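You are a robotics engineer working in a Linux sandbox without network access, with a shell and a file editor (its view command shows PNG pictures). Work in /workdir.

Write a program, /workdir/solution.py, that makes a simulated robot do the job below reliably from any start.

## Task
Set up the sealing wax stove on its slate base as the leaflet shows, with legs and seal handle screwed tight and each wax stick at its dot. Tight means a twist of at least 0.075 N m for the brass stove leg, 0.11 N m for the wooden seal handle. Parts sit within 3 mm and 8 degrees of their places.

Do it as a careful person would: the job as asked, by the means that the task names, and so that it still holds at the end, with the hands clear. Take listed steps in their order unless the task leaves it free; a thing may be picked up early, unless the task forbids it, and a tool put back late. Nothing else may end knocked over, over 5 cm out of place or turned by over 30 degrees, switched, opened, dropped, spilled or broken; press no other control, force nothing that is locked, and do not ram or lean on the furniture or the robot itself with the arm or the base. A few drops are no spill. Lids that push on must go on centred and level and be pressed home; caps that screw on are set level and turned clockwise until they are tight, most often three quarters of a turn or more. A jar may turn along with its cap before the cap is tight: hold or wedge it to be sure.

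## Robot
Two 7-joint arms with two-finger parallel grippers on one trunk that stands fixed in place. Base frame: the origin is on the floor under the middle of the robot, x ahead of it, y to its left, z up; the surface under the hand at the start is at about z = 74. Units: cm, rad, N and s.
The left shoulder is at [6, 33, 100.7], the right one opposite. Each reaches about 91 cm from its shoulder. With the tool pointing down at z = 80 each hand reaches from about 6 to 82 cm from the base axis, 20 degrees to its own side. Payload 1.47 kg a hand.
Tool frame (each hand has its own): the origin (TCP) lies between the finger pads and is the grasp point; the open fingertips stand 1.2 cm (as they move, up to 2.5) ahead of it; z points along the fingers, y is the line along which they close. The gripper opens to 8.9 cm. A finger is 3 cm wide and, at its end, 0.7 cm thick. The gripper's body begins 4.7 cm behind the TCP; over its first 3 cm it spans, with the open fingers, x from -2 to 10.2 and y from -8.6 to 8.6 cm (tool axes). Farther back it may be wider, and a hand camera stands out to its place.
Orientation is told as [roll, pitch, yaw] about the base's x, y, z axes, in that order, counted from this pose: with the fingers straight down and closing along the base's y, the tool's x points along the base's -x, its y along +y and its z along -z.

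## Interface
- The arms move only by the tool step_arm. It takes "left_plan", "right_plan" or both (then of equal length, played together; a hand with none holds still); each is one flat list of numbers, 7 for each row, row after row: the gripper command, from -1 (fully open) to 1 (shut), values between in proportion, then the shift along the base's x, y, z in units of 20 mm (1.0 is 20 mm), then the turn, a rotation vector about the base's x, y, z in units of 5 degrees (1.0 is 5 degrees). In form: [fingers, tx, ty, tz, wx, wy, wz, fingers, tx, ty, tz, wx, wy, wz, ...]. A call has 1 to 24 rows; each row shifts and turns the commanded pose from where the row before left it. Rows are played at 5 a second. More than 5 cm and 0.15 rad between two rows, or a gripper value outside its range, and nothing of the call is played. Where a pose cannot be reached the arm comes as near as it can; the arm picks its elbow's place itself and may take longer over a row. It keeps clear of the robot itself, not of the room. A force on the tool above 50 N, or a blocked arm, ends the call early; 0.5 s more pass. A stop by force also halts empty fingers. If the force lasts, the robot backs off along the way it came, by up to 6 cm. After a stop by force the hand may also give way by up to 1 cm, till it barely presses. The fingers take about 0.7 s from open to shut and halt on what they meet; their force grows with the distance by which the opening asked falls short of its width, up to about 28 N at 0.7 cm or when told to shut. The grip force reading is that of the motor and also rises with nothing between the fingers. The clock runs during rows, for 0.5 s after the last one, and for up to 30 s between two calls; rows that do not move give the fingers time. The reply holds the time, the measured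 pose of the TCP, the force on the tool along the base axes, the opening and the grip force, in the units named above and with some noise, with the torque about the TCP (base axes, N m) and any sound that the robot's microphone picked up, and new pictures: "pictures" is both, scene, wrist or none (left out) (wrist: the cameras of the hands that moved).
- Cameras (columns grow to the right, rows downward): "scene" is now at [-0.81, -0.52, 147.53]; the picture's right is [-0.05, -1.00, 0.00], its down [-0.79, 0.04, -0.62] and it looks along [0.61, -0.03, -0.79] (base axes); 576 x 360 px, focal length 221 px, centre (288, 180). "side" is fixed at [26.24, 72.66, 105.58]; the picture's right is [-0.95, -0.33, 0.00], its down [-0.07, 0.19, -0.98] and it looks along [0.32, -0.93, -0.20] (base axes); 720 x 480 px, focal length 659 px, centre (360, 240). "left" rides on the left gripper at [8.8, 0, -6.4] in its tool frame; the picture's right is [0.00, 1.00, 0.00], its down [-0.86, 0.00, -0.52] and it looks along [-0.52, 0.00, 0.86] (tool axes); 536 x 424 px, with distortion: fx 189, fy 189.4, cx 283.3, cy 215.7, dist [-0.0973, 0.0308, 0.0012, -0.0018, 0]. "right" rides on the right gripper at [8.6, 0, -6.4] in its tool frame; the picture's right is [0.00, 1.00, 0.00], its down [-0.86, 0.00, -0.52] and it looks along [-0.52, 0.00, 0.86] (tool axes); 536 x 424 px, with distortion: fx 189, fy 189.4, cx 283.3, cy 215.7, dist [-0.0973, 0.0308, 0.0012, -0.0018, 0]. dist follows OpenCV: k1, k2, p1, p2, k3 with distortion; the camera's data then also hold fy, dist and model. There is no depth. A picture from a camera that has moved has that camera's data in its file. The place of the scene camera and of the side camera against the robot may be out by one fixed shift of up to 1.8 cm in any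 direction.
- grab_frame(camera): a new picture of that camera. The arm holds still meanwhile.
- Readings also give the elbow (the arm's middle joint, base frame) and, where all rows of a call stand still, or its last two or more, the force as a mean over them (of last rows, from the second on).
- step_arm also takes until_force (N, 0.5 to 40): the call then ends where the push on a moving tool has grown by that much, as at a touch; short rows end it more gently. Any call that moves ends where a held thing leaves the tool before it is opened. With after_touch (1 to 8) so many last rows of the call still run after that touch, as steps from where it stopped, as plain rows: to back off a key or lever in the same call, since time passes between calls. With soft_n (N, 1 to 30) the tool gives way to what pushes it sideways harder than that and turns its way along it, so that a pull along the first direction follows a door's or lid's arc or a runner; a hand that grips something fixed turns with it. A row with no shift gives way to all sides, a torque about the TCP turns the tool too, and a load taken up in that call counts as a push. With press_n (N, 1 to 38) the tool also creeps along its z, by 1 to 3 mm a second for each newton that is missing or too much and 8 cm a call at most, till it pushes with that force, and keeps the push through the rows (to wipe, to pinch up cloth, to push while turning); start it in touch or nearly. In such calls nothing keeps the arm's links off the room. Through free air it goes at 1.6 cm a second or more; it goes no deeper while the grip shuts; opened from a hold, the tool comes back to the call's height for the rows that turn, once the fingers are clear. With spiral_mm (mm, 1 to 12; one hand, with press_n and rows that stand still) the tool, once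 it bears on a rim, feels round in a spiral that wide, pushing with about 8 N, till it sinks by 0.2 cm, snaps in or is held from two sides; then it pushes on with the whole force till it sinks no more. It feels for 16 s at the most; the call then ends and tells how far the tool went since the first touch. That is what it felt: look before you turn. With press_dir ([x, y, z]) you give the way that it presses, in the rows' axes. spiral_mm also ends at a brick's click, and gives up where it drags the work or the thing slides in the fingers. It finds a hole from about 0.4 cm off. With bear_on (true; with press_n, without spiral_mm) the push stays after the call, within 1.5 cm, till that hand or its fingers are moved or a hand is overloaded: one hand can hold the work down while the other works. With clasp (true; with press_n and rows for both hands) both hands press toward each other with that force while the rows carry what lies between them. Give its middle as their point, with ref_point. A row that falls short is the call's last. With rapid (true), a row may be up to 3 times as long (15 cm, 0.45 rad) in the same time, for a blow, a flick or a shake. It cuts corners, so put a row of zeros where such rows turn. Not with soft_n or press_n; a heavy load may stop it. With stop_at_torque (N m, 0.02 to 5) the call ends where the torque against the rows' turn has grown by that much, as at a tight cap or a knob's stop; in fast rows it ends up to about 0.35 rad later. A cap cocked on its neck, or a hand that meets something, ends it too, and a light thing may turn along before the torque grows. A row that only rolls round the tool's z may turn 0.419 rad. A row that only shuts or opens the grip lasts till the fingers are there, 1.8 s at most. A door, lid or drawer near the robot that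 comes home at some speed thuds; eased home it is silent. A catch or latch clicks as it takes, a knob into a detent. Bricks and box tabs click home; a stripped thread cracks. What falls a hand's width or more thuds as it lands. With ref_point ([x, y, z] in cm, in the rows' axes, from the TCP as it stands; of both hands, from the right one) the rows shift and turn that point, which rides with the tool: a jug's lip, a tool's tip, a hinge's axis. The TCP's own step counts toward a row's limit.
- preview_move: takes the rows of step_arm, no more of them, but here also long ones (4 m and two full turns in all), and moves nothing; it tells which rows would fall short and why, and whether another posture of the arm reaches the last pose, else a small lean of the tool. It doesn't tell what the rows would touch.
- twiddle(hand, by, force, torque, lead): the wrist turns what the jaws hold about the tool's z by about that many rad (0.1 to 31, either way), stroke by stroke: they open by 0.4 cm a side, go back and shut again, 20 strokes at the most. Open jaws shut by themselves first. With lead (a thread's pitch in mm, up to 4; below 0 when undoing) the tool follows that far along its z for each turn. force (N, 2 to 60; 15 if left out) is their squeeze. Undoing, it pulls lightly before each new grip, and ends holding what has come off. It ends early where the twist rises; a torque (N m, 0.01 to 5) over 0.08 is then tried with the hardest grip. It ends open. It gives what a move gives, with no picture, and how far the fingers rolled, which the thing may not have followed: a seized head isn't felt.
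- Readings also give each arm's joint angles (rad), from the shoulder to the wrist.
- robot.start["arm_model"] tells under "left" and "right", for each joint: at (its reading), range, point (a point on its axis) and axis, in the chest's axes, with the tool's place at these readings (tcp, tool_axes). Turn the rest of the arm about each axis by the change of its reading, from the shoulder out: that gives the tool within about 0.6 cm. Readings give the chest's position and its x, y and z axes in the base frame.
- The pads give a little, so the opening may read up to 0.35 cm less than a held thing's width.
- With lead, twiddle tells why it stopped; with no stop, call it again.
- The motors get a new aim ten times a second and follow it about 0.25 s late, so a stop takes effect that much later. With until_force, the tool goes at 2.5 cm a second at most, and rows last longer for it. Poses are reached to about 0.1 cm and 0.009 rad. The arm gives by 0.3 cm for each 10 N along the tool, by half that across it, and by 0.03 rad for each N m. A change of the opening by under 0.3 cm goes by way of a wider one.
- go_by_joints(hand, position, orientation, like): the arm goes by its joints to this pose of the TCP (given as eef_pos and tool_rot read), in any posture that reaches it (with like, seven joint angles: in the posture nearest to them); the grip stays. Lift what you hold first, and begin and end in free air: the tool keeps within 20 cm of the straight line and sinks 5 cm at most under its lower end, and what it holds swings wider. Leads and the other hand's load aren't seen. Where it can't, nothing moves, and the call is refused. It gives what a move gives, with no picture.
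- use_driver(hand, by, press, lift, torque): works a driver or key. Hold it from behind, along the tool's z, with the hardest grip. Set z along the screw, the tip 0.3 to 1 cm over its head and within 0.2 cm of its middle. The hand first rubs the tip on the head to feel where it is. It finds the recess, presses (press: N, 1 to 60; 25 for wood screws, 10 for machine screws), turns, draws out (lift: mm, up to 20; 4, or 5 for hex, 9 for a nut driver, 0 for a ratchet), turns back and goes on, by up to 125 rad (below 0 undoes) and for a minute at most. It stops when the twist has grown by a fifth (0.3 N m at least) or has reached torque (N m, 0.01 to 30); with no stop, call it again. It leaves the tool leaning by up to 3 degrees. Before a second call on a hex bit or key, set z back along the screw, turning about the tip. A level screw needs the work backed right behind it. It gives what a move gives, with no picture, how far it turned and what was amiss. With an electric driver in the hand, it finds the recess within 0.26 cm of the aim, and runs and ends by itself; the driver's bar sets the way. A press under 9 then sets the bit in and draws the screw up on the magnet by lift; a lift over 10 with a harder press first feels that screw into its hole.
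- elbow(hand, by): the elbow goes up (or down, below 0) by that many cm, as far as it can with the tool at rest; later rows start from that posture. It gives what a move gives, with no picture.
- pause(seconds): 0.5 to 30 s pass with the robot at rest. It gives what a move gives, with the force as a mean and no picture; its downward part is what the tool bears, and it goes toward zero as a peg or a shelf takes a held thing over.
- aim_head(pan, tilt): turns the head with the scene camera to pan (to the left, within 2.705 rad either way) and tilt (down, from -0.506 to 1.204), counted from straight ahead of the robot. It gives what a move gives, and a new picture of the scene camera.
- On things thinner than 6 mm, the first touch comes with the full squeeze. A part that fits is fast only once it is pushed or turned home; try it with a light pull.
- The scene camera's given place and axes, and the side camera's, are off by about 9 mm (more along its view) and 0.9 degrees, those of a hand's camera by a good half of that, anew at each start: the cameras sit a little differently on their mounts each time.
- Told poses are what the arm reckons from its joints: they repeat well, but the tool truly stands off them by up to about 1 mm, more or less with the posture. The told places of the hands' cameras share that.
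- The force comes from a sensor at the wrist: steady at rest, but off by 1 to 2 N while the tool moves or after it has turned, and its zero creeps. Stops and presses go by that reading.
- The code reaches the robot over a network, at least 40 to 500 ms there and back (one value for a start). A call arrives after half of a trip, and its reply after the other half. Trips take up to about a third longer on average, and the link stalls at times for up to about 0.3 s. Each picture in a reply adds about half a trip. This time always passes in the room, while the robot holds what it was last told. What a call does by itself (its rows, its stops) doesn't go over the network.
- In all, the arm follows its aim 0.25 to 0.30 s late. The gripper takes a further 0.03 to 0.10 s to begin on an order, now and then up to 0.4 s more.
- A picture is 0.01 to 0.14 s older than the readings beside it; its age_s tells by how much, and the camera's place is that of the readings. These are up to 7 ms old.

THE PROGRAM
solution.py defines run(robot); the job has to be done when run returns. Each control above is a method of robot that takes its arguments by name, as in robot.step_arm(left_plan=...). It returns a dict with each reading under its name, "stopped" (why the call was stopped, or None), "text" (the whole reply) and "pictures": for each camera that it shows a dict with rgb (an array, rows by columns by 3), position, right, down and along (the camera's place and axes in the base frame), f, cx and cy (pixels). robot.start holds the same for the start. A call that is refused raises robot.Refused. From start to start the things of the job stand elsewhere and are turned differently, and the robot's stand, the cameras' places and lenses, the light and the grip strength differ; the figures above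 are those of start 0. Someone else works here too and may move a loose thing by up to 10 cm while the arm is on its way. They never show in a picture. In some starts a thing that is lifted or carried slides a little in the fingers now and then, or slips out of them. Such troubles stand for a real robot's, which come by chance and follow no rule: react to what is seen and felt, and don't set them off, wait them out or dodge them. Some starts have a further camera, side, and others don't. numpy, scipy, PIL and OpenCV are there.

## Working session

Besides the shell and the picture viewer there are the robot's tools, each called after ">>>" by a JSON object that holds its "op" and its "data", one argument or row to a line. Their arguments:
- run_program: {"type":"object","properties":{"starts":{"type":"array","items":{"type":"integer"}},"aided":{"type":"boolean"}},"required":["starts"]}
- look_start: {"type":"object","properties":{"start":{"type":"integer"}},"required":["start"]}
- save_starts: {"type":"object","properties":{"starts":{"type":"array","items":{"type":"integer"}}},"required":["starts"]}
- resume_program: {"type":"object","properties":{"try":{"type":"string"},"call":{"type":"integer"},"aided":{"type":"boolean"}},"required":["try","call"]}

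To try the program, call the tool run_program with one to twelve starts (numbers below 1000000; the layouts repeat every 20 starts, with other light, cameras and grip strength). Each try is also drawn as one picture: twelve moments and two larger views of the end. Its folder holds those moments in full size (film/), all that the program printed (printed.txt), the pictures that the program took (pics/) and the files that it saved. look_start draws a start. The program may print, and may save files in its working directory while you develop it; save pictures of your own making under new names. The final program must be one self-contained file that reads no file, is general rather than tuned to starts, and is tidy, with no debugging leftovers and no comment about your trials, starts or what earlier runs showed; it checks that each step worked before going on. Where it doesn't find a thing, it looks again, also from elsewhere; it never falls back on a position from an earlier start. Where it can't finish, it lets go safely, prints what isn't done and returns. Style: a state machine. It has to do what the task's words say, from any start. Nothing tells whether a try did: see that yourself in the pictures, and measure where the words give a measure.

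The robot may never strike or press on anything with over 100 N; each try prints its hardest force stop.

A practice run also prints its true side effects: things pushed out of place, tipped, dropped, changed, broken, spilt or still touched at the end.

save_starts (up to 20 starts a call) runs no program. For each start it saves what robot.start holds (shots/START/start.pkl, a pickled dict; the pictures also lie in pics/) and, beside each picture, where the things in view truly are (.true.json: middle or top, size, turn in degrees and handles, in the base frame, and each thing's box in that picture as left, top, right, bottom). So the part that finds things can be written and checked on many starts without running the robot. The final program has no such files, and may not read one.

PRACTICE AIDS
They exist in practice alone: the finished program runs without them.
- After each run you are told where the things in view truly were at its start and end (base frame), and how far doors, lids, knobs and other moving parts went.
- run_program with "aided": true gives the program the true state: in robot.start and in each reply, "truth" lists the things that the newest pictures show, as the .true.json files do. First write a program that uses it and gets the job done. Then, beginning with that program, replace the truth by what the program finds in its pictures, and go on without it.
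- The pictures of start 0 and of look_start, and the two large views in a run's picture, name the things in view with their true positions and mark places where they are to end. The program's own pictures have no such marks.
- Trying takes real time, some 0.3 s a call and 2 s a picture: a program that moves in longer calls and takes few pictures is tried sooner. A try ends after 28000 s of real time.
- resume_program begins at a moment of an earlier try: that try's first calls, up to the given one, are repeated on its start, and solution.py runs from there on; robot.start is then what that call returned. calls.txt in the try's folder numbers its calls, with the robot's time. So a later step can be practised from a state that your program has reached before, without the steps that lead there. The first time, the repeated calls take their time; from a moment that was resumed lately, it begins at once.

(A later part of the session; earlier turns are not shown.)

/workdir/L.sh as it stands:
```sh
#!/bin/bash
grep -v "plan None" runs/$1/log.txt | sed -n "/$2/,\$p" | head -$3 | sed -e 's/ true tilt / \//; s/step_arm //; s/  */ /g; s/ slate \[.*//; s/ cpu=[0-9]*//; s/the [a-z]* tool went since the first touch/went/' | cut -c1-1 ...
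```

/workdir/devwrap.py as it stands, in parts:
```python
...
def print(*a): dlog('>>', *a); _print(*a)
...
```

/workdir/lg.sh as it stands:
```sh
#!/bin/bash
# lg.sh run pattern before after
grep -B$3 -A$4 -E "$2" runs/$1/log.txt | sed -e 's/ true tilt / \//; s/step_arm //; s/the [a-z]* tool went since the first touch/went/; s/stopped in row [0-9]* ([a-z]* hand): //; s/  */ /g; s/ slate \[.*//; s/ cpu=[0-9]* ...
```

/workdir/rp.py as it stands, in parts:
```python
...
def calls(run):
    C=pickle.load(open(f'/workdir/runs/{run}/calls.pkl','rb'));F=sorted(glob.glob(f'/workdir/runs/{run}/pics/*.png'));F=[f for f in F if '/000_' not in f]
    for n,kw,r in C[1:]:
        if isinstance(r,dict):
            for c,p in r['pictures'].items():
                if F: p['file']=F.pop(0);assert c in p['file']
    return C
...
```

>>> {"op": "run_program", "data": {
  "starts": [30,34,29,41,43,44,45,46,48,49,51,52],
  "aided": true
}}

```text
start 30: the program ran to its end; ended at 960 s after 447 calls; force stops 0; side effects: none; picture: runs/015_start30/film.png
truly, at the start (base frame, cm): unlit tea light middle [38.3, 8.6, 75.4], turned -178.0 degrees; copper trivet middle [46.7, 8.3, 75.7], turned -123.0 degrees; melting spoon middle [47.8, -29.5, 75.7], turned -99.0 degrees; square brass seal middle [46.5, -38.7, 76.4], turned -130.0 degrees; red wax stick middle [58.2, -35.0, 78.8], turned -90.0 degrees; green wax stick middle [58.2, -42.0, 78.8], turned -90.0 degrees; brass stove leg middle [60.7, 0.5, 78.0], turned -90.0 degrees; brass stove leg middle [60.7, 5.5, 78.0], turned -90.0 degrees; brass stove leg middle [60.7, 10.5, 78.0], turned -90.0 degrees; wooden seal handle middle [49.6, -46.8, 78.4], turned 125.0 degrees; wax stove board middle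 [52.2, -17.0, 75.3], turned -90.0 degrees; slate stove base middle [57.7, -17.0, 79.4], turned -90.0 degrees; wax stove leaflet middle [79.2, -17.0, 87.3], turned -90.0 degrees
truly, at the end (base frame, cm): unlit tea light middle [57.7, -14.2, 77.3], turned 157.0 degrees; copper trivet middle [57.7, -15.0, 82.7], turned -90.0 degrees; melting spoon middle [57.7, -10.4, 83.1], turned -90.0 degrees; square brass seal middle [57.7, -22.8, 77.6], turned -88.0 degrees; red wax stick middle [60.7, -28.2, 79.4], turned 91.0 degrees; green wax stick middle [54.7, -28.1, 79.4], turned -89.0 degrees; brass stove leg middle [60.6, -12.5, 80.0], turned -102.0 degrees; brass stove leg middle [57.7, -17.6, 80.0], turned -100.0 degrees; brass stove leg middle [54.7, -12.5, 80.0], turned -103.0 degrees; wooden seal handle middle [57.7, -22.8, 81.5], turned 160.0 degrees
The tea light is not where it was; looking over the table.
TEST DROP tea light foot at [-8.  7.  3.]
Setback: test.
TEST DROP seal foot at [ -4.4 -12.1   3. ]
Setback: test.
TEST DROP red wax stick foot at [  2.4 -12.8   2.9]
Setback: test.
The stove is set up.

start 34: the program ran to its end; ended at 867 s after 401 calls; force stops 0; side effects: none; picture: runs/015_start34/film.png
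truly, at the start (base frame, cm): unlit tea light middle [53.7, 17.7, 75.8], turned 38.0 degrees; copper trivet middle [42.9, 24.7, 75.7], turned 74.0 degrees; melting spoon middle [38.7, 1.4, 75.3], turned 28.0 degrees; square brass seal middle [47.5, -17.1, 76.4], turned 132.0 degrees; red wax stick middle [58.2, -20.0, 78.8], turned -90.0 degrees; green wax stick middle [58.2, -27.0, 78.8], turned -90.0 degrees; brass stove leg middle [60.7, 15.5, 78.0], turned -90.0 degrees; brass stove leg middle [60.7, 20.5, 78.0], turned -90.0 degrees; brass stove leg middle [60.7, 25.5, 78.0], turned -90.0 degrees; wooden seal handle middle [49.0, -23.3, 78.4], turned -9.0 degrees; wax stove board middle [52.2, -2.0, 75.3], turned -90.0 degrees; slate stove base middle [57.7, -2.0, 79.4], turned -90.0 degrees
truly, at the end (base frame, cm): unlit tea light middle [57.7, 0.9, 77.3], turned 23.0 degrees; copper trivet middle [58.4, 1.2, 82.7], turned 30.0 degrees; melting spoon middle [57.7, 4.7, 83.1], turned -90.0 degrees; square brass seal middle [57.7, -7.8, 77.6], turned 1.0 degrees; red wax stick middle [60.7, -13.2, 79.4], turned -91.0 degrees; green wax stick middle [54.7, -13.1, 79.4], turned -90.0 degrees; brass stove leg middle [60.6, 2.5, 80.0], turned -105.0 degrees; brass stove leg middle [54.7, 2.6, 80.0], turned -97.0 degrees; brass stove leg middle [57.7, -2.6, 80.0], turned -120.0 degrees; wooden seal handle middle [57.7, -7.8, 81.5], turned 15.0 degrees
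TEST DROP seal foot at [ -5.8 -11.2   3. ]
Setback: test.
TEST DROP seal handle foot at [-1.8 -8.9  4.7]
Setback: test.
TEST DROP red wax stick foot at [  1.1 -16.4   2.7]
Setback: test.
The stove is set up.

start 29: the program ran to its end; ended at 1047 s after 392 calls; force stops 0; side effects: wax stick red is still touched; picture: runs/015_start29/film.png
truly, at the start (base frame, cm): unlit tea light middle [61.4, 18.6, 75.3], turned 17.0 degrees; copper trivet middle [58.4, 29.1, 74.6], turned -13.0 degrees; melting spoon middle [40.2, 7.3, 75.7], turned 89.0 degrees; square brass seal middle [32.5, -22.6, 75.3], turned 131.0 degrees; red wax stick middle [53.2, -25.0, 78.8], turned -90.0 degrees; green wax stick middle [53.2, -32.0, 78.8], turned -90.0 degrees; brass stove leg middle [55.7, 10.5, 78.0], turned -90.0 degrees; brass stove leg middle [55.7, 15.5, 78.0], turned -90.0 degrees; brass stove leg middle [55.7, 20.5, 78.0], turned -90.0 degrees; wooden seal handle middle [49.5, -28.9, 78.4], turned -80.0 degrees; wax stove board middle [47.2, -7.0, 75.3], turned -90.0 degrees; slate stove base middle [52.7, -7.0, 79.4], turned -90.0 degrees; wax stove leaflet middle [74.2, -7.0, 87.3], turned -90.0 degrees
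truly, at the end (base frame, cm): unlit tea light middle [52.7, -4.2, 77.3], turned 22.0 degrees; copper trivet middle [52.7, -5.2, 82.7], turned -90.0 degrees; melting spoon middle [52.8, -0.3, 83.1], turned -90.0 degrees; square brass seal middle [52.7, -12.8, 77.6], turned -178.0 degrees; red wax stick middle [39.3, -22.7, 86.7], turned 2.0 degrees; green wax stick middle [53.2, -32.0, 78.8], turned -90.0 degrees; brass stove leg middle [55.6, -2.5, 80.0], turned -105.0 degrees; brass stove leg middle [52.7, -7.6, 80.0], turned -105.0 degrees; brass stove leg middle [49.7, -2.5, 80.0], turned -120.0 degrees; wooden seal handle middle [52.7, -12.8, 81.5], turned -64.0 degrees; wax stove board middle [47.2, -7.0, 75.3], turned -90.0 degrees; slate stove base middle [52.7, -7.0, 79.4], turned -90.0 degrees; wax stove leaflet middle [74.2, -7.0, 87.3], turned -90.0 degrees
TEST DROP tea light foot at [ 5.9 23.9  8.7]
Setback: test.
The tea light did not go in.
TEST DROP trivet foot at [ 4.  14.1  9.7]
Setback: test.
TEST DROP red wax stick foot at [  2.4 -12.8   2.9]
Setback: test.
Setback: the right hand fell short.
Setback: the right hand fell short.
Setback: the right hand fell short.
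Setback: the right hand fell short.
Setback: the right hand fell short.
Setback: the right hand fell short.
Setback: the right hand fell short.
Setback: the right hand fell short.
Setback: the right hand fell short.
Setback: the right hand fell short.
Setback: the right hand fell short.
Setback: the right hand fell short.
Setback: the right hand fell short.
Setback: the right hand fell short.
Setback: the right hand fell short.
Setback: the right hand fell short.
Setback: the right hand fell short.
Setback: the right hand fell short.
Setback: the right hand fell short.
Setback: the right hand fell short.
Setback: the right hand fell short.
Setback: the right hand fell short.
Setback: the right hand fell short.
Setback: the right hand fell short.
Setback: the right hand fell short.
Setback: the right hand fell short.
Setback: the right hand fell short.
While clearing the hands: the right hand fell short.
While clearing the hands: the right hand fell short.
Not done: red wax stick, green wax stick.

start 41: the program ran to its end; ended at 884 s after 385 calls; force stops 0; side effects: none; picture: runs/015_start41/film.png
truly, at the start (base frame, cm): unlit tea light middle [37.8, 2.0, 75.8], turned 168.0 degrees; copper trivet middle [38.2, 18.4, 74.6], turned -27.0 degrees; melting spoon middle [54.9, -45.6, 75.3], turned 101.0 degrees; square brass seal middle [26.0, -37.2, 75.3], turned 33.0 degrees; red wax stick middle [48.2, -35.0, 78.8], turned -90.0 degrees; green wax stick middle [48.2, -42.0, 78.8], turned -90.0 degrees; brass stove leg middle [50.7, 0.5, 78.0], turned -90.0 degrees; brass stove leg middle [50.7, 5.5, 78.0], turned -90.0 degrees; brass stove leg middle [50.7, 10.5, 78.0], turned -90.0 degrees; wooden seal handle middle [39.2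, -46.8, 78.4], turned -144.0 degrees; slate stove base middle [47.7, -17.0, 79.4], turned -90.0 degrees; wax stove board middle [42.2, -17.0, 75.3], turned -90.0 degrees; wax stove leaflet middle [69.2, -17.0, 87.3], turned -90.0 degrees
truly, at the end (base frame, cm): unlit tea light middle [47.7, -14.1, 77.3], turned 152.0 degrees; copper trivet middle [47.7, -15.1, 82.7], turned -90.0 degrees; melting spoon middle [47.7, -10.3, 83.1], turned -90.0 degrees; square brass seal middle [47.7, -22.8, 77.6], turned 2.0 degrees; red wax stick middle [50.7, -28.2, 79.4], turned -90.0 degrees; green wax stick middle [44.7, -28.1, 79.4], turned -92.0 degrees; brass stove leg middle [50.7, -12.5, 80.0], turned -105.0 degrees; brass stove leg middle [47.7, -17.6, 80.0], turned -104.0 degrees; brass stove leg middle [44.8, -12.5, 80.0], turned -99.0 degrees; wooden seal handle middle [47.7, -22.8, 81.5], turned -111.0 degrees
TEST DROP tea light foot at [-5.1  5.2  3.9]
Setback: test.
TEST DROP stove leg foot at [-8.3 14.1  3. ]
Setback: test.
TEST DROP melting spoon foot at [ -0.7 -13.4   9.3]
Setback: test.
The stove is set up.

start 43: the program ran to its end; ended at 940 s after 355 calls; force stops 0; side effects: none; picture: runs/015_start43/film.png
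truly, at the start (base frame, cm): unlit tea light middle [32.0, 11.7, 74.7], turned 160.0 degrees; copper trivet middle [39.7, 23.0, 75.7], turned -63.0 degrees; melting spoon middle [36.4, -13.7, 75.2], turned 161.0 degrees; square brass seal middle [45.3, -26.4, 76.4], turned 156.0 degrees; red wax stick middle [53.2, -25.0, 78.8], turned -90.0 degrees; green wax stick middle [53.2, -32.0, 78.8], turned -90.0 degrees; brass stove leg middle [55.7, 10.5, 78.0], turned -90.0 degrees; brass stove leg middle [55.7, 15.5, 78.0], turned -90.0 degrees; brass stove leg middle [55.7, 20.5, 78.0], turned -90.0 degrees; wooden seal handle middle [47.2, -31.1, 78.4], turned -102.0 degrees; wax stove board middle [47.2, -7.0, 75.3], turned -90.0 degrees; slate stove base middle [52.7, -7.0, 79.4], turned -90.0 degrees; wax stove leaflet middle [74.2, -7.0, 87.3], turned -90.0 degrees
truly, at the end (base frame, cm): unlit tea light middle [52.7, -4.2, 77.3], turned 141.0 degrees; copper trivet middle [52.7, -5.1, 82.7], turned -90.0 degrees; melting spoon middle [52.8, -0.3, 83.1], turned -90.0 degrees; square brass seal middle [52.7, -12.8, 77.6], turned -178.0 degrees; red wax stick middle [55.7, -18.2, 79.4], turned -88.0 degrees; green wax stick middle [49.7, -18.1, 79.4], turned -90.0 degrees; brass stove leg middle [55.7, -2.5, 80.0], turned -100.0 degrees; brass stove leg middle [49.8, -2.5, 80.0], turned -103.0 degrees; brass stove leg middle [52.7, -7.6, 80.0], turned -117.0 degrees; wooden seal handle middle [52.7, -12.8, 81.5], turned -94.0 degrees
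Setback: stopped in row 4 (left hand): the held thing left the tool; the commanded pose is now the measured one.
Setback: stopped in row 4 (left hand): the held thing left the tool; the commanded pose is now the measured one.
TEST DROP trivet foot at [-13.   23.4   2. ]
Setback: test.
TEST DROP seal handle foot at [ -4.2 -10.4   3.4]
Setback: test.
TEST DROP green wax stick foot at [ -0.4 -21.5   2.4]
Setback: test.
The stove is set up.

start 44: the program ran to its end; ended at 936 s after 398 calls; force stops 0; side effects: none; picture: runs/015_start44/film.png
truly, at the start (base frame, cm): unlit tea light middle [32.6, -6.7, 74.7], turned -76.0 degrees; copper trivet middle [49.1, 18.9, 75.7], turned -26.0 degrees; melting spoon middle [59.3, -29.1, 75.6], turned 97.0 degrees; square brass seal middle [40.0, -15.0, 76.4], turned -107.0 degrees; red wax stick middle [53.2, -20.0, 78.8], turned -90.0 degrees; green wax stick middle [53.2, -27.0, 78.8], turned -90.0 degrees; brass stove leg middle [55.7, 15.5, 78.0], turned -90.0 degrees; brass stove leg middle [55.7, 20.5, 78.0], turned -90.0 degrees; brass stove leg middle [55.7, 25.5, 78.0], turned -90.0 degrees; wooden seal handle middle [36.3, -26.7, 78.4], turned -49.0 degrees; slate stove base middle [52.7, -2.0, 79.4], turned -90.0 degrees; wax stove board middle [47.2, -2.0, 75.3], turned -90.0 degrees; wax stove leaflet middle [74.2, -2.0, 87.3], turned -90.0 degrees
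truly, at the end (base frame, cm): unlit tea light middle [52.6, 0.7, 77.3], turned -129.0 degrees; copper trivet middle [52.6, -0.2, 82.7], turned -90.0 degrees; melting spoon middle [52.7, 4.6, 83.1], turned -89.0 degrees; square brass seal middle [52.6, -7.9, 77.6], turned -88.0 degrees; red wax stick middle [55.6, -13.2, 79.4], turned -90.0 degrees; green wax stick middle [49.6, -13.3, 79.4], turned -90.0 degrees; brass stove leg middle [55.5, 2.4, 80.0], turned -105.0 degrees; brass stove leg middle [52.6, -2.7, 80.0], turned -120.0 degrees; brass stove leg middle [49.6, 2.4, 80.0], turned -110.0 degrees; wooden seal handle middle [52.6, -7.9, 81.5], turned -27.0 degrees
TEST DROP tea light foot at [-7.3  0.1  2.9]
Setback: test.
The tea light did not go in.
TEST DROP melting spoon foot at [ -0.3 -13.5   9.2]
Setback: test.
TEST DROP green wax stick foot at [ -2.1 -14.6   3. ]
Setback: test.
The stove is set up.

start 45: the program ran to its end; ended at 840 s after 350 calls; force stops 0; side effects: none; picture: runs/015_start45/film.png
truly, at the start (base frame, cm): unlit tea light middle [42.4, -6.1, 74.7], turned -81.0 degrees; copper trivet middle [68.4, 29.7, 74.6], turned 89.0 degrees; melting spoon middle [45.1, 3.1, 75.4], turned -56.0 degrees; square brass seal middle [47.0, -27.0, 76.4], turned -61.0 degrees; red wax stick middle [63.2, -25.0, 78.8], turned -90.0 degrees; green wax stick middle [63.2, -32.0, 78.8], turned -90.0 degrees; brass stove leg middle [65.7, 10.5, 78.0], turned -90.0 degrees; brass stove leg middle [65.7, 15.5, 78.0], turned -90.0 degrees; brass stove leg middle [65.7, 20.5, 78.0], turned -90.0 degrees; wooden seal handle middle [40.5, -31.6, 77.3], turned 22.0 degrees; slate stove base middle [62.7, -7.0, 79.4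], turned -90.0 degrees; wax stove board middle [57.2, -7.0, 75.3], turned -90.0 degrees; wax stove leaflet middle [84.2, -7.0, 87.3], turned -90.0 degrees
truly, at the end (base frame, cm): unlit tea light middle [62.6, -4.2, 77.3], turned -95.0 degrees; copper trivet middle [63.4, -3.8, 82.7], turned 30.0 degrees; melting spoon middle [62.6, -0.4, 83.1], turned -90.0 degrees; square brass seal middle [62.7, -12.8, 77.6], turned -89.0 degrees; red wax stick middle [65.7, -18.2, 79.4], turned -90.0 degrees; green wax stick middle [59.7, -18.2, 79.4], turned -89.0 degrees; brass stove leg middle [65.6, -2.5, 80.0], turned -100.0 degrees; brass stove leg middle [62.7, -7.6, 80.0], turned -108.0 degrees; brass stove leg middle [59.7, -2.5, 80.0], turned -103.0 degrees; wooden seal handle middle [62.7, -12.8, 81.5], turned 37.0 degrees
TEST DROP stove leg foot at [-1.5 18.7  1.2]
Setback: test.
TEST DROP trivet foot at [ 2.5 17.9  7.9]
Setback: test.
TEST DROP melting spoon foot at [-1.8  2.9 10.7]
Setback: test.
The stove is set up.

start 46: the program ran to its end; ended at 826 s after 335 calls; force stops 0; side effects: none; picture: runs/015_start46/film.png
truly, at the start (base frame, cm): unlit tea light middle [45.4, 24.7, 75.5], turned 42.0 degrees; copper trivet middle [60.3, 29.6, 74.6], turned 27.0 degrees; melting spoon middle [32.6, -8.2, 75.1], turned -124.0 degrees; square brass seal middle [47.5, -30.3, 76.4], turned -22.0 degrees; red wax stick middle [53.2, -25.0, 78.8], turned -90.0 degrees; green wax stick middle [53.2, -32.0, 78.8], turned -90.0 degrees; brass stove leg middle [55.7, 10.5, 78.0], turned -90.0 degrees; brass stove leg middle [55.7, 15.5, 78.0], turned -90.0 degrees; brass stove leg middle [55.7, 20.5, 78.0], turned -90.0 degrees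; wooden seal handle middle [42.9, -36.6, 78.4], turned -21.0 degrees; slate stove base middle [52.7, -7.0, 79.4], turned -90.0 degrees; wax stove board middle [47.2, -7.0, 75.3], turned -90.0 degrees; wax stove leaflet middle [74.2, -7.0, 87.3], turned -90.0 degrees
truly, at the end (base frame, cm): unlit tea light middle [52.6, -4.1, 77.3], turned 1.0 degrees; copper trivet middle [53.4, -3.8, 82.7], turned 30.0 degrees; melting spoon middle [52.7, -0.4, 83.1], turned -91.0 degrees; square brass seal middle [52.6, -12.8, 77.6], turned -88.0 degrees; red wax stick middle [55.7, -18.1, 79.4], turned -91.0 degrees; green wax stick middle [49.7, -18.2, 79.4], turned -89.0 degrees; brass stove leg middle [52.6, -7.6, 80.0], turned -104.0 degrees; brass stove leg middle [49.7, -2.5, 80.0], turned -104.0 degrees; brass stove leg middle [55.6, -2.5, 80.0], turned -99.0 degrees; wooden seal handle middle [52.6, -12.8, 81.5], turned 11.0 degrees
The tea light has moved, or the hand's shade hides it; looking again.
TEST DROP trivet foot at [ 4.1 23.2  2.7]
Setback: test.
TEST DROP melting spoon foot at [-0.1  2.8  9.7]
Setback: test.
TEST DROP seal handle foot at [ -6.8 -22.2   1.3]
Setback: test.
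The stove is set up.

start 48: the program ran to its end; ended at 1200 s after 505 calls; force stops 0; side effects: none; picture: runs/015_start48/film.png
truly, at the start (base frame, cm): unlit tea light middle [68.8, 37.8, 74.7], turned 94.0 degrees; copper trivet middle [51.8, 4.0, 75.7], turned 21.0 degrees; melting spoon middle [52.8, -7.7, 75.7], turned 144.0 degrees; square brass seal middle [61.2, -19.9, 76.4], turned 115.0 degrees; red wax stick middle [68.2, -15.0, 78.8], turned -90.0 degrees; green wax stick middle [68.2, -22.0, 78.8], turned -90.0 degrees; brass stove leg middle [70.7, 20.5, 78.0], turned -90.0 degrees; brass stove leg middle [70.7, 25.5, 78.0], turned -90.0 degrees; brass stove leg middle [70.7, 30.5, 78.0], turned -90.0 degrees; wooden seal handle middle [55.8, -31.4, 75.1], turned 168.0 degrees
truly, at the end (base frame, cm): unlit tea light middle [67.6, 5.8, 77.3], turned 59.0 degrees; copper trivet middle [68.4, 6.4, 82.7], turned 30.0 degrees; melting spoon middle [67.6, 9.8, 83.1], turned -90.0 degrees; square brass seal middle [67.6, -2.7, 77.6], turned 92.0 degrees; red wax stick middle [70.7, -8.1, 79.4], turned -88.0 degrees; green wax stick middle [64.7, -8.2, 79.4], turned -91.0 degrees; brass stove leg middle [70.5, 7.6, 80.0], turned -104.0 degrees; brass stove leg middle [64.6, 7.6, 80.0], turned -105.0 degrees; brass stove leg middle [67.6, 2.5, 80.0], turned -112.0 degrees; wooden seal handle middle [67.6, -2.7, 81.5], turned -91.0 degrees
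The tea light has moved, or the hand's shade hides it; looking again.
TEST DROP melting spoon foot at [-14.2  -2.    5.7]
Setback: test.
The melting spoon has moved, or the hand's shade hides it; looking again.
TEST DROP seal foot at [ 0.  -5.8  2. ]
Setback: test.
TEST DROP green wax stick foot at [ -2.9 -11.2   1.4]
Setback: test.
The stove is set up.

start 49: the program ran to its end; ended at 795 s after 345 calls; force stops 0; side effects: none; picture: runs/015_start49/film.png
truly, at the start (base frame, cm): unlit tea light middle [61.4, 18.6, 75.3], turned 17.0 degrees; copper trivet middle [58.4, 29.1, 74.6], turned -13.0 degrees; melting spoon middle [40.2, 7.3, 75.7], turned 89.0 degrees; square brass seal middle [32.5, -22.6, 75.3], turned 131.0 degrees; red wax stick middle [53.2, -25.0, 78.8], turned -90.0 degrees; green wax stick middle [53.2, -32.0, 78.8], turned -90.0 degrees; brass stove leg middle [55.7, 10.5, 78.0], turned -90.0 degrees; brass stove leg middle [55.7, 15.5, 78.0], turned -90.0 degrees; brass stove leg middle [55.7, 20.5, 78.0], turned -90.0 degrees; wooden seal handle middle [49.5, -28.9, 78.4], turned -80.0 degrees; wax stove board middle [47.2, -7.0, 75.3], turned -90.0 degrees; slate stove base middle [52.7, -7.0, 79.4], turned -90.0 degrees; wax stove leaflet middle [74.2, -7.0, 87.3], turned -90.0 degrees
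truly, at the end (base frame, cm): unlit tea light middle [52.7, -4.2, 77.3], turned -15.0 degrees; copper trivet middle [52.6, -5.1, 82.7], turned -90.0 degrees; melting spoon middle [52.7, -0.3, 83.1], turned -90.0 degrees; square brass seal middle [52.6, -12.8, 77.6], turned -178.0 degrees; red wax stick middle [55.6, -18.2, 79.4], turned -91.0 degrees; green wax stick middle [49.7, -18.1, 79.4], turned -92.0 degrees; brass stove leg middle [55.6, -2.5, 80.0], turned -105.0 degrees; brass stove leg middle [49.7, -2.5, 80.0], turned -105.0 degrees; brass stove leg middle [52.6, -7.6, 80.0], turned -120.0 degrees; wooden seal handle middle [52.6, -12.8, 81.5], turned -58.0 degrees
TEST DROP seal foot at [-13.4 -12.2  -0. ]
Setback: test.
TEST DROP seal handle foot at [ -4.7 -18.9   3.4]
Setback: test.
TEST DROP red wax stick foot at [  1.2 -16.4   2.7]
Setback: test.
The stove is set up.

start 51: the program ran to its end; ended at 1083 s after 482 calls; force stops 0; side effects: none; picture: runs/015_start51/film.png
truly, at the start (base frame, cm): unlit tea light middle [41.8, -2.0, 74.7], turned -46.0 degrees; copper trivet middle [68.8, 18.3, 74.6], turned -163.0 degrees; melting spoon middle [49.8, -14.9, 75.7], turned -16.0 degrees; square brass seal middle [43.2, -39.4, 75.7], turned -3.0 degrees; red wax stick middle [63.2, -35.0, 78.8], turned -90.0 degrees; green wax stick middle [63.2, -42.0, 78.8], turned -90.0 degrees; brass stove leg middle [65.7, 0.5, 78.0], turned -90.0 degrees; brass stove leg middle [65.7, 5.5, 78.0], turned -90.0 degrees; brass stove leg middle [65.7, 10.5, 78.0], turned -90.0 degrees; wooden seal handle middle [48.4, -45.2, 78.4], turned -121.0 degrees; slate stove base middle [62.7, -17.0, 79.4], turned -90.0 degrees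; wax stove board middle [57.2, -17.0, 75.3], turned -90.0 degrees
truly, at the end (base frame, cm): unlit tea light middle [62.7, -14.2, 77.3], turned -106.0 degrees; copper trivet middle [62.0, -13.7, 82.7], turned 150.0 degrees; melting spoon middle [62.7, -10.3, 83.1], turned -90.0 degrees; square brass seal middle [62.7, -22.8, 77.6], turned 92.0 degrees; red wax stick middle [65.7, -28.1, 79.4], turned -90.0 degrees; green wax stick middle [59.7, -28.1, 79.4], turned -87.0 degrees; brass stove leg middle [65.6, -12.5, 80.0], turned -11.0 degrees; brass stove leg middle [59.7, -12.5, 80.0], turned -105.0 degrees; brass stove leg middle [62.7, -17.6, 80.0], turned -97.0 degrees; wooden seal handle middle [62.7, -22.8, 81.5], turned -101.0 degrees
Setback: the stove leg has slipped in the fingers.
Setback: the fingers met something on the way to the stove leg.
Setback: the fingers met something on the way to the stove leg.
The other hand could not get round to look: the right hand fell short.
TEST DROP stove leg foot at [-9.8 12.9  2.5]
Setback: test.
TEST DROP stove leg foot at [-4.3 19.1  3.3]
Setback: test.
TEST DROP seal handle foot at [ -5.2 -13.8   2.9]
Setback: test.
The stove is set up.

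start 52: the program ran to its end; ended at 919 s after 371 calls; force stops 0; side effects: none; picture: runs/015_start52/film.png
truly, at the start (base frame, cm): unlit tea light middle [48.5, 14.8, 75.8], turned -21.0 degrees; copper trivet middle [56.6, 36.8, 75.1], turned 142.0 degrees; melting spoon middle [46.7, -28.5, 74.7], turned 164.0 degrees; square brass seal middle [53.2, -17.6, 76.4], turned -152.0 degrees; red wax stick middle [63.2, -15.0, 78.8], turned -90.0 degrees; green wax stick middle [63.2, -22.0, 78.8], turned -90.0 degrees; brass stove leg middle [65.7, 20.5, 78.0], turned -90.0 degrees; brass stove leg middle [65.7, 25.5, 78.0], turned -90.0 degrees; brass stove leg middle [65.7, 30.5, 78.0], turned -90.0 degrees; wooden seal handle middle [56.6, -24.7, 78.4], turned -88.0 degrees; wax stove board middle [57.2, 3.0, 75.3], turned -90.0 degrees; slate stove base middle [62.7, 3.0, 79.4], turned -90.0 degrees
truly, at the end (base frame, cm): unlit tea light middle [62.7, 5.8, 77.3], turned -21.0 degrees; copper trivet middle [61.9, 6.3, 82.7], turned 150.0 degrees; melting spoon middle [62.6, 9.8, 83.1], turned -90.0 degrees; square brass seal middle [62.7, -2.8, 77.6], turned -178.0 degrees; red wax stick middle [65.7, -8.1, 79.4], turned -92.0 degrees; green wax stick middle [59.7, -8.2, 79.4], turned -92.0 degrees; brass stove leg middle [65.6, 7.5, 80.0], turned -105.0 degrees; brass stove leg middle [62.7, 2.4, 80.0], turned -105.0 degrees; brass stove leg middle [59.7, 7.5, 80.0], turned -109.0 degrees; wooden seal handle middle [62.7, -2.8, 81.5], turned -73.0 degrees
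TEST DROP stove leg foot at [-3.6 17.   2.2]
Setback: test.
TEST DROP seal handle foot at [ -7.4 -20.4   1.4]
Setback: test.
TEST DROP red wax stick foot at [  1.2 -16.3   2.6]
Setback: test.
The stove is set up.
```

```bash
cd /workdir; ./L.sh 015_start29 "TEST DROP red" 60 | grep -v "plan None" | head -24;  ./lg.sh 015_start51 "has slipped" 6 62 | grep -v "plan None"
```

```text
>> TEST DROP red wax stick foot at [ 2.4 -12.8 2.9]
>> Setback: test.
[312] t=922 recover red wax stick
[313] t=924 locate red wax stick
 seated red wax stick False [0.07 0.08] off seat [-0.59 -1.62 -0.6 ] at [ 55.08 -19.94 78.85] tilt 0.2 err [-0.02 4.56 3.25] /90 dyaw 30.2
 search red wax stick True [0.87 0.84] at [ 55. -24.51 75.65] tilt 90.0 err [-0.1 -0.01 0.05] /90 dyaw 21.7
[319] t=935 locate red wax stick
 search red wax stick True [0.74 0.86] at [ 55.03 -24.46 75.65] tilt 90.0 err [-0.07 0.04 0.05] /90 dyaw 40.4
[323] t=941 choose_move red wax stick
 plan right cost 3.10 tcp [-2.29 0. 6.1 ] lean 90 slant 0 open 2.5 twist 1.8>0.9 0.1s
[323] t=941 pick red wax stick
 track red wax stick True [0.74 0.85 0.66] at [ 55.05 -24.46 75.65] tilt 90.0 err [-0.05 0.04 0.05] /90 dyaw 33.3
[330] t=954 set_aside red wax stick
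 SIDE VIEW True
 hold: vs plan [ 0.08 -0.04 0.03] [-0. -0. -0.18] at [ 39.26 -23.05 78.2 ] tilt 89.8 err [-0.14 -0.05 0. ] /90 dyaw -22.2
[344] t=978 locate red wax stick
 search red wax stick True [0.81 0.8 ] at [ 39.28 -23.01 75.65] tilt 90.0 err [-0.02 -0.01 0.05] /90 dyaw -34.0
[350] t=987 choose_move red wax stick
 plan right cost 4.18 tcp [-2.47 0. 6.37] lean 45 slant 45 open 2.5 twist -1.5>-1.5 0.0s
[350] t=987 pick red wax stick
 track red wax stick True [0.8 0.81 0.64] at [ 39.29 -23.02 75.66] tilt 90.0 err [-0.01 -0.02 0.06] /90 dyaw 34.6
[357] t=1001 set_aside red wax stick
 #363 right hand out of reach, approached as far as the arm can: row 5 (row 5: joint 5, 7 at its end (1 is at the shoulder); short by 0.2 cm and 0.14 
>> Setback: the right hand fell short.
[58] t=120 locate stove leg
 search stove leg True [0.9 0.92] at [65.66 0.36 78. ] tilt 0.0 err [-0.04 -0.14 0. ] /0
[62] t=126 choose_move stove leg
 plan left cost 1.43 tcp [-0.32 0.19 5.45] lean 15 slant 15 open 2.8 twist 0.0>0.1 0.1s
[62] t=126 pick stove leg
 track stove leg True [0.88 0.9 0.9 ] at [65.67 0.39 78.01] tilt 0.0 err [-0.03 -0.11 0.01] /0
>> Setback: the stove leg has slipped in the fingers.
[70] t=139 recover stove leg
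[71] t=141 locate stove leg
 search stove leg True [0.93 0.94] at [69. -0.08 75.83] tilt 90.0 err [ 0. -0.08 0.03] /89
[77] t=150 choose_move stove leg
 plan left cost 3.98 tcp [-2.3 0. 3.95] lean 105 slant 15 open 2.8 twist 2.6>0.0 0.2s
[77] t=150 pick stove leg
 track stove leg True [0.92 0.92 0.84] at [69.02 -0.1 75.85] tilt 89.4 err [ 0.02 -0.1 0.05] /89
>> Setback: the fingers met something on the way to the stove leg.
[83] t=164 recover stove leg
[83] t=164 locate stove leg
 search stove leg True [0.94 0.94] at [69. -0.13 75.83] tilt 89.4 err [ 0. -0.13 0.03] /89
[89] t=172 choose_move stove leg
 plan left cost 3.97 tcp [-0.6 -2.22 3.95] lean 105 slant 16 open 2.8 twist 2.6>0.0 0.1s
[89] t=172 pick stove leg
 track stove leg True [0.95 0.9 0.81] at [69.04 -0.13 75.84] tilt 89.4 err [ 0.04 -0.13 0.04] /89
>> Setback: the fingers met something on the way to the stove leg.
[95] t=184 recover stove leg
[95] t=184 locate stove leg
 search stove leg True [0.84 0.77] at [69. -0.07 75.84] tilt 89.9 err [ 0. -0.07 0.04] /89
[101] t=192 choose_move stove leg
 plan left cost 4.05 tcp [ 1.12 -1.95 4.05] lean 90 slant 6 open 2.8 twist 2.7>-0.0 0.2s
[101] t=192 pick stove leg
 track stove leg True [0.92 0.59 0.91] at [68.97 -0.11 75.85] tilt 90.0 err [-0.03 -0.11 0.05] /89
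[108] t=206 set_aside stove leg
 SIDE VIEW True
 hold: vs plan [-0.01 -0.05 -0.01] [-0. -0. -0.45] at [56.2 4.14 78.38] tilt 89.9 err [-0. -0.16 0.08] /89
```

```bash
cd /workdir && ./L.sh 015_start29 "^\[357\]" 12 | cut -c1-260; python3 - <<'E'
import rp,numpy as np
np.set_printoptions(precision=2,suppress=True,linewidth=200)
C=rp.calls('015_start29')
for i in range(350,368):
    n,k,r=C[i]
    if 't' in r: print(i,n,np.array(r['right_eef_pos']),np.array(r['right_tool_rot']),np.array(r['right_joint angles']),np.array(r['right_elbow']))
print(C[363][2]['text'][:700])
print(np.array(C[0][2]['arm_model']['right']['range']).T)
E
python3 rp.py 015_start51 81 83; python3 rp.py 015_start51 94 95; grep -A3 "screw stove" runs/015_start51/log.txt | cut -c1-150; ./lg.sh 015_start51 "could not get" 3 2
```

```text
[357] t=1001 set_aside red wax stick
 #363 right hand out of reach, approached as far as the arm can: row 5 (row 5: joint 5, 7 at its end (1 is at the shoulder); short by 0.2 cm and 0.14 
>> Setback: the right hand fell short.
[363] t=1012 recover red wax stick
[363] t=1012 put_down red wax stick
>> Setback: the right hand fell short.
[364] t=1013 recover red wax stick
[364] t=1013 put_down red wax stick
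>> Setback: the right hand fell short.
[365] t=1015 recover red wax stick
[365] t=1015 put_down red wax stick
>> Setback: the right hand fell short.

351 go_by_joints [ 35.47 -20.54  89.65] [ 0.   -0.79 -0.53] [ 0.79 -0.52  0.02  2.89 -1.05  0.9  -1.05] [ -1.1  -40.1  128.71]
352 step_arm [ 35.46 -20.56  79.94] [ 0.   -0.79 -0.53] [ 0.7  -0.12  0.06  2.85 -1.43  0.75 -0.58] [  7.19 -31.61 130.41]
354 step_arm [ 35.44 -20.6   79.96] [ 0.   -0.79 -0.53] [ 0.7  -0.12  0.06  2.86 -1.43  0.75 -0.58] [  7.19 -31.61 130.41]
355 step_arm [ 37.1  -21.56  78.16] [ 0.   -0.79 -0.53] [ 0.66 -0.01  0.02  2.82 -1.57  0.72 -0.49] [  9.8 -29.9 130.1]
356 step_arm [ 37.07 -21.56  78.16] [ 0.   -0.79 -0.53] [ 0.66 -0.01  0.02  2.82 -1.57  0.72 -0.49] [  9.8  -29.99 130.1 ]
357 step_arm [ 37.09 -21.5   80.14] [ 0.   -0.79 -0.53] [ 0.66 -0.11  0.02  2.84 -1.49  0.72 -0.59] [  7.59 -31.6  130.4 ]
358 step_arm [ 37.06 -21.53  84.42] [ 0.   -0.78 -0.53] [ 0.67 -0.3   0.02  2.88 -1.3   0.75 -0.83] [  3.  -35.2 130.2]
359 step_arm [ 37.16 -22.07  84.68] [-0.39 -0.6   0.31] [ 0.61 -0.42 -0.12  2.95 -1.45  0.55 -1.55] [  0.5  -37.58 129.62]
360 step_arm [ 37.34 -22.66  84.39] [-0.56 -0.34  1.  ] [ 0.55 -0.44 -0.3   2.97 -1.67  0.32 -2.24] [ -0.1  -38.62 129.29]
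361 step_arm [ 37.48 -23.22  83.73] [-0.61 -0.08  1.64] [ 0.49 -0.34 -0.45  2.88 -2.13  0.07 -2.62] [  2.31 -37.61 129.9 ]
362 step_arm [ 37.75 -23.69  84.1 ] [-0.6   0.18  2.27] [ 0.85 -0.33 -0.83  2.74 -2.77 -0.07 -2.7 ] [  4.81 -40.19 129.59]
363 step_arm [ 37.81 -24.07  84.64] [-0.54  0.39  2.8 ] [ 1.14 -0.45 -1.14  2.68 -3.08 -0.14 -3.04] [  5.79 -44.82 128.01]
364 step_arm [ 37.73 -24.1   86.19] [-0.54  0.39  2.8 ] [ 1.04 -0.46 -1.03  2.67 -3.06 -0.2  -3.03] [  4.59 -44.31 128.21]
365 step_arm [ 37.78 -24.08  86.19] [-0.54  0.39  2.8 ] [ 1.05 -0.46 -1.04  2.67 -3.06 -0.19 -3.03] [  4.68 -44.3  128.21]
366 step_arm [ 37.78 -24.08  86.2 ] [-0.54  0.39  2.8 ] [ 1.05 -0.46 -1.04  2.67 -3.06 -0.19 -3.03] [  4.68 -44.3  128.21]
367 step_arm [ 37.78 -24.08  86.2 ] [-0.54  0.39  2.8 ] [ 1.05 -0.46 -1.04  2.67 -3.06 -0.19 -3.03] [  4.68 -44.3  128.21]
t: 1012.1
left_eef_pos: [30.05, 32.12, 101.2]
left_tool_rot: [0.0, -0.002, 3.14]
left_ft_force: [0.6, 0.3, -0.4]
left_ft_torque: [-0.05, 0.06, 0.0]
left_gripper_width: 8.85
left_grasp_force: 0.1
left_joint angles: [0.035, -0.85, 0.002, 2.588, 0.002, 1.405, 0.033]
left_elbow: [-12.5, 33.61, 124.02]
right_eef_pos: [37.81, -24.07, 84.64]
right_tool_rot: [-0.537, 0.391, 2.796]
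right_ft_force: [-0.7, 0.2, -0.4]
right_ft_torque: [-0.01, -0.1, -0.05]
right_gripper_width: 1.09
right_grasp_force: 27.1
right_joint angles: [1.141, -0.45, -1.143, 2.681, -3.081, -0.14, -3.035]
right_elbow: [5.79, -44.82, 128.01]
right hand out of reach, approached as far as the arm can: row 5 (row 5: joint 5, 7 at its en
[[-3.05 -2.02 -3.05 -0.05 -3.05 -1.66 -3.05]
 [ 3.05  2.06  3.05  3.16  3.05  3.11  3.05]]
81 step l 5r [ 0.03  2.55 -0.82]  t160 [69.44  2.41 79.49] [-37.  -12.5   7.8] F [-1.4 -0.3  1.8] w 2.84 
82 step l 1r [ 0.06  0.14 -0.04]  t162 [69.64  2.77 79.45] [-37.  -12.5   7.8] F [-1.4 -0.2  1.9] w 2.84 
83 step l 7r [ 0.55 -1.23 -1.67] {'until_force': 4} t164 [69.9   2.11 78.51] [-37.  -12.4   7.8] F [-0.1  0.3  1. ] w 2.84 STOP
94 step l 1r [ 0.06  0.11 -0.08]  t182 [69.56  2.48 79.44] [-33.7 -13.2   7.4] F [-0.7  0.2  0.2] w 2.87 
95 step l 7r [ 0.55 -1.14 -1.73] {'until_force': 4} t184 [69.99  1.84 78.51] [-34.1 -13.1   7.4] F [ 0.4 -0.2  0.7] w 2.87 STOP
[201] t=362 cpu=49 screw stove leg
     #202 twiddle fingers rolled: 17.942 / strokes: 8 / stopped: the twist at the wrist rose to the torque asked for
[204] t=432 cpu=49 locate stove leg
    search stove leg True [0.85 0.96] at [65.69 10.4  78.01] tilt 0.0 err [-0.01 -0.1   0.01] true tilt 0
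--
[256] t=520 cpu=54 screw stove leg
     #257 twiddle fingers rolled: 17.942 / strokes: 8 / stopped: the twist at the wrist rose to the torque asked for
[259] t=591 cpu=54 locate stove leg
    search stove leg True [0.88 0.93] at [65.71  5.39 78.01] tilt 0.0 err [ 0.01 -0.11  0.01] true tilt 0
--
[292] t=647 cpu=57 screw stove leg
     #293 twiddle fingers rolled: 18.117 / strokes: 8 / stopped: the twist at the wrist rose to the torque asked for
[295] t=719 cpu=57 locate trivet
    search trivet True [0.85 0.84] at [69.79 19.22 74.63] tilt 0.0 err [-0.01 -0.15  0.03] true tilt 0 dyaw -0.1
[137] t=257 set_aside stove leg
 #144 right hand out of reach, approached as far as the arm can: row 21 (row 21: the arm would meet the other arm; short by 2.0 cm and 0.122 rad)
 #145 right hand out of reach, approached as far as the arm can: row 1 (row 1: the arm would meet the other arm; short by 1.8 cm and 0.105 rad)
>> The other hand could not get round to look: the right hand fell short.
 SIDE VIEW False
 hold: vs plan [-0.01 0.01 -0.02] [-0. 0. 0.13] at [56.17 4.07 80.52] tilt 0.2 err [-0.03 -0.23 0.02] /1
```

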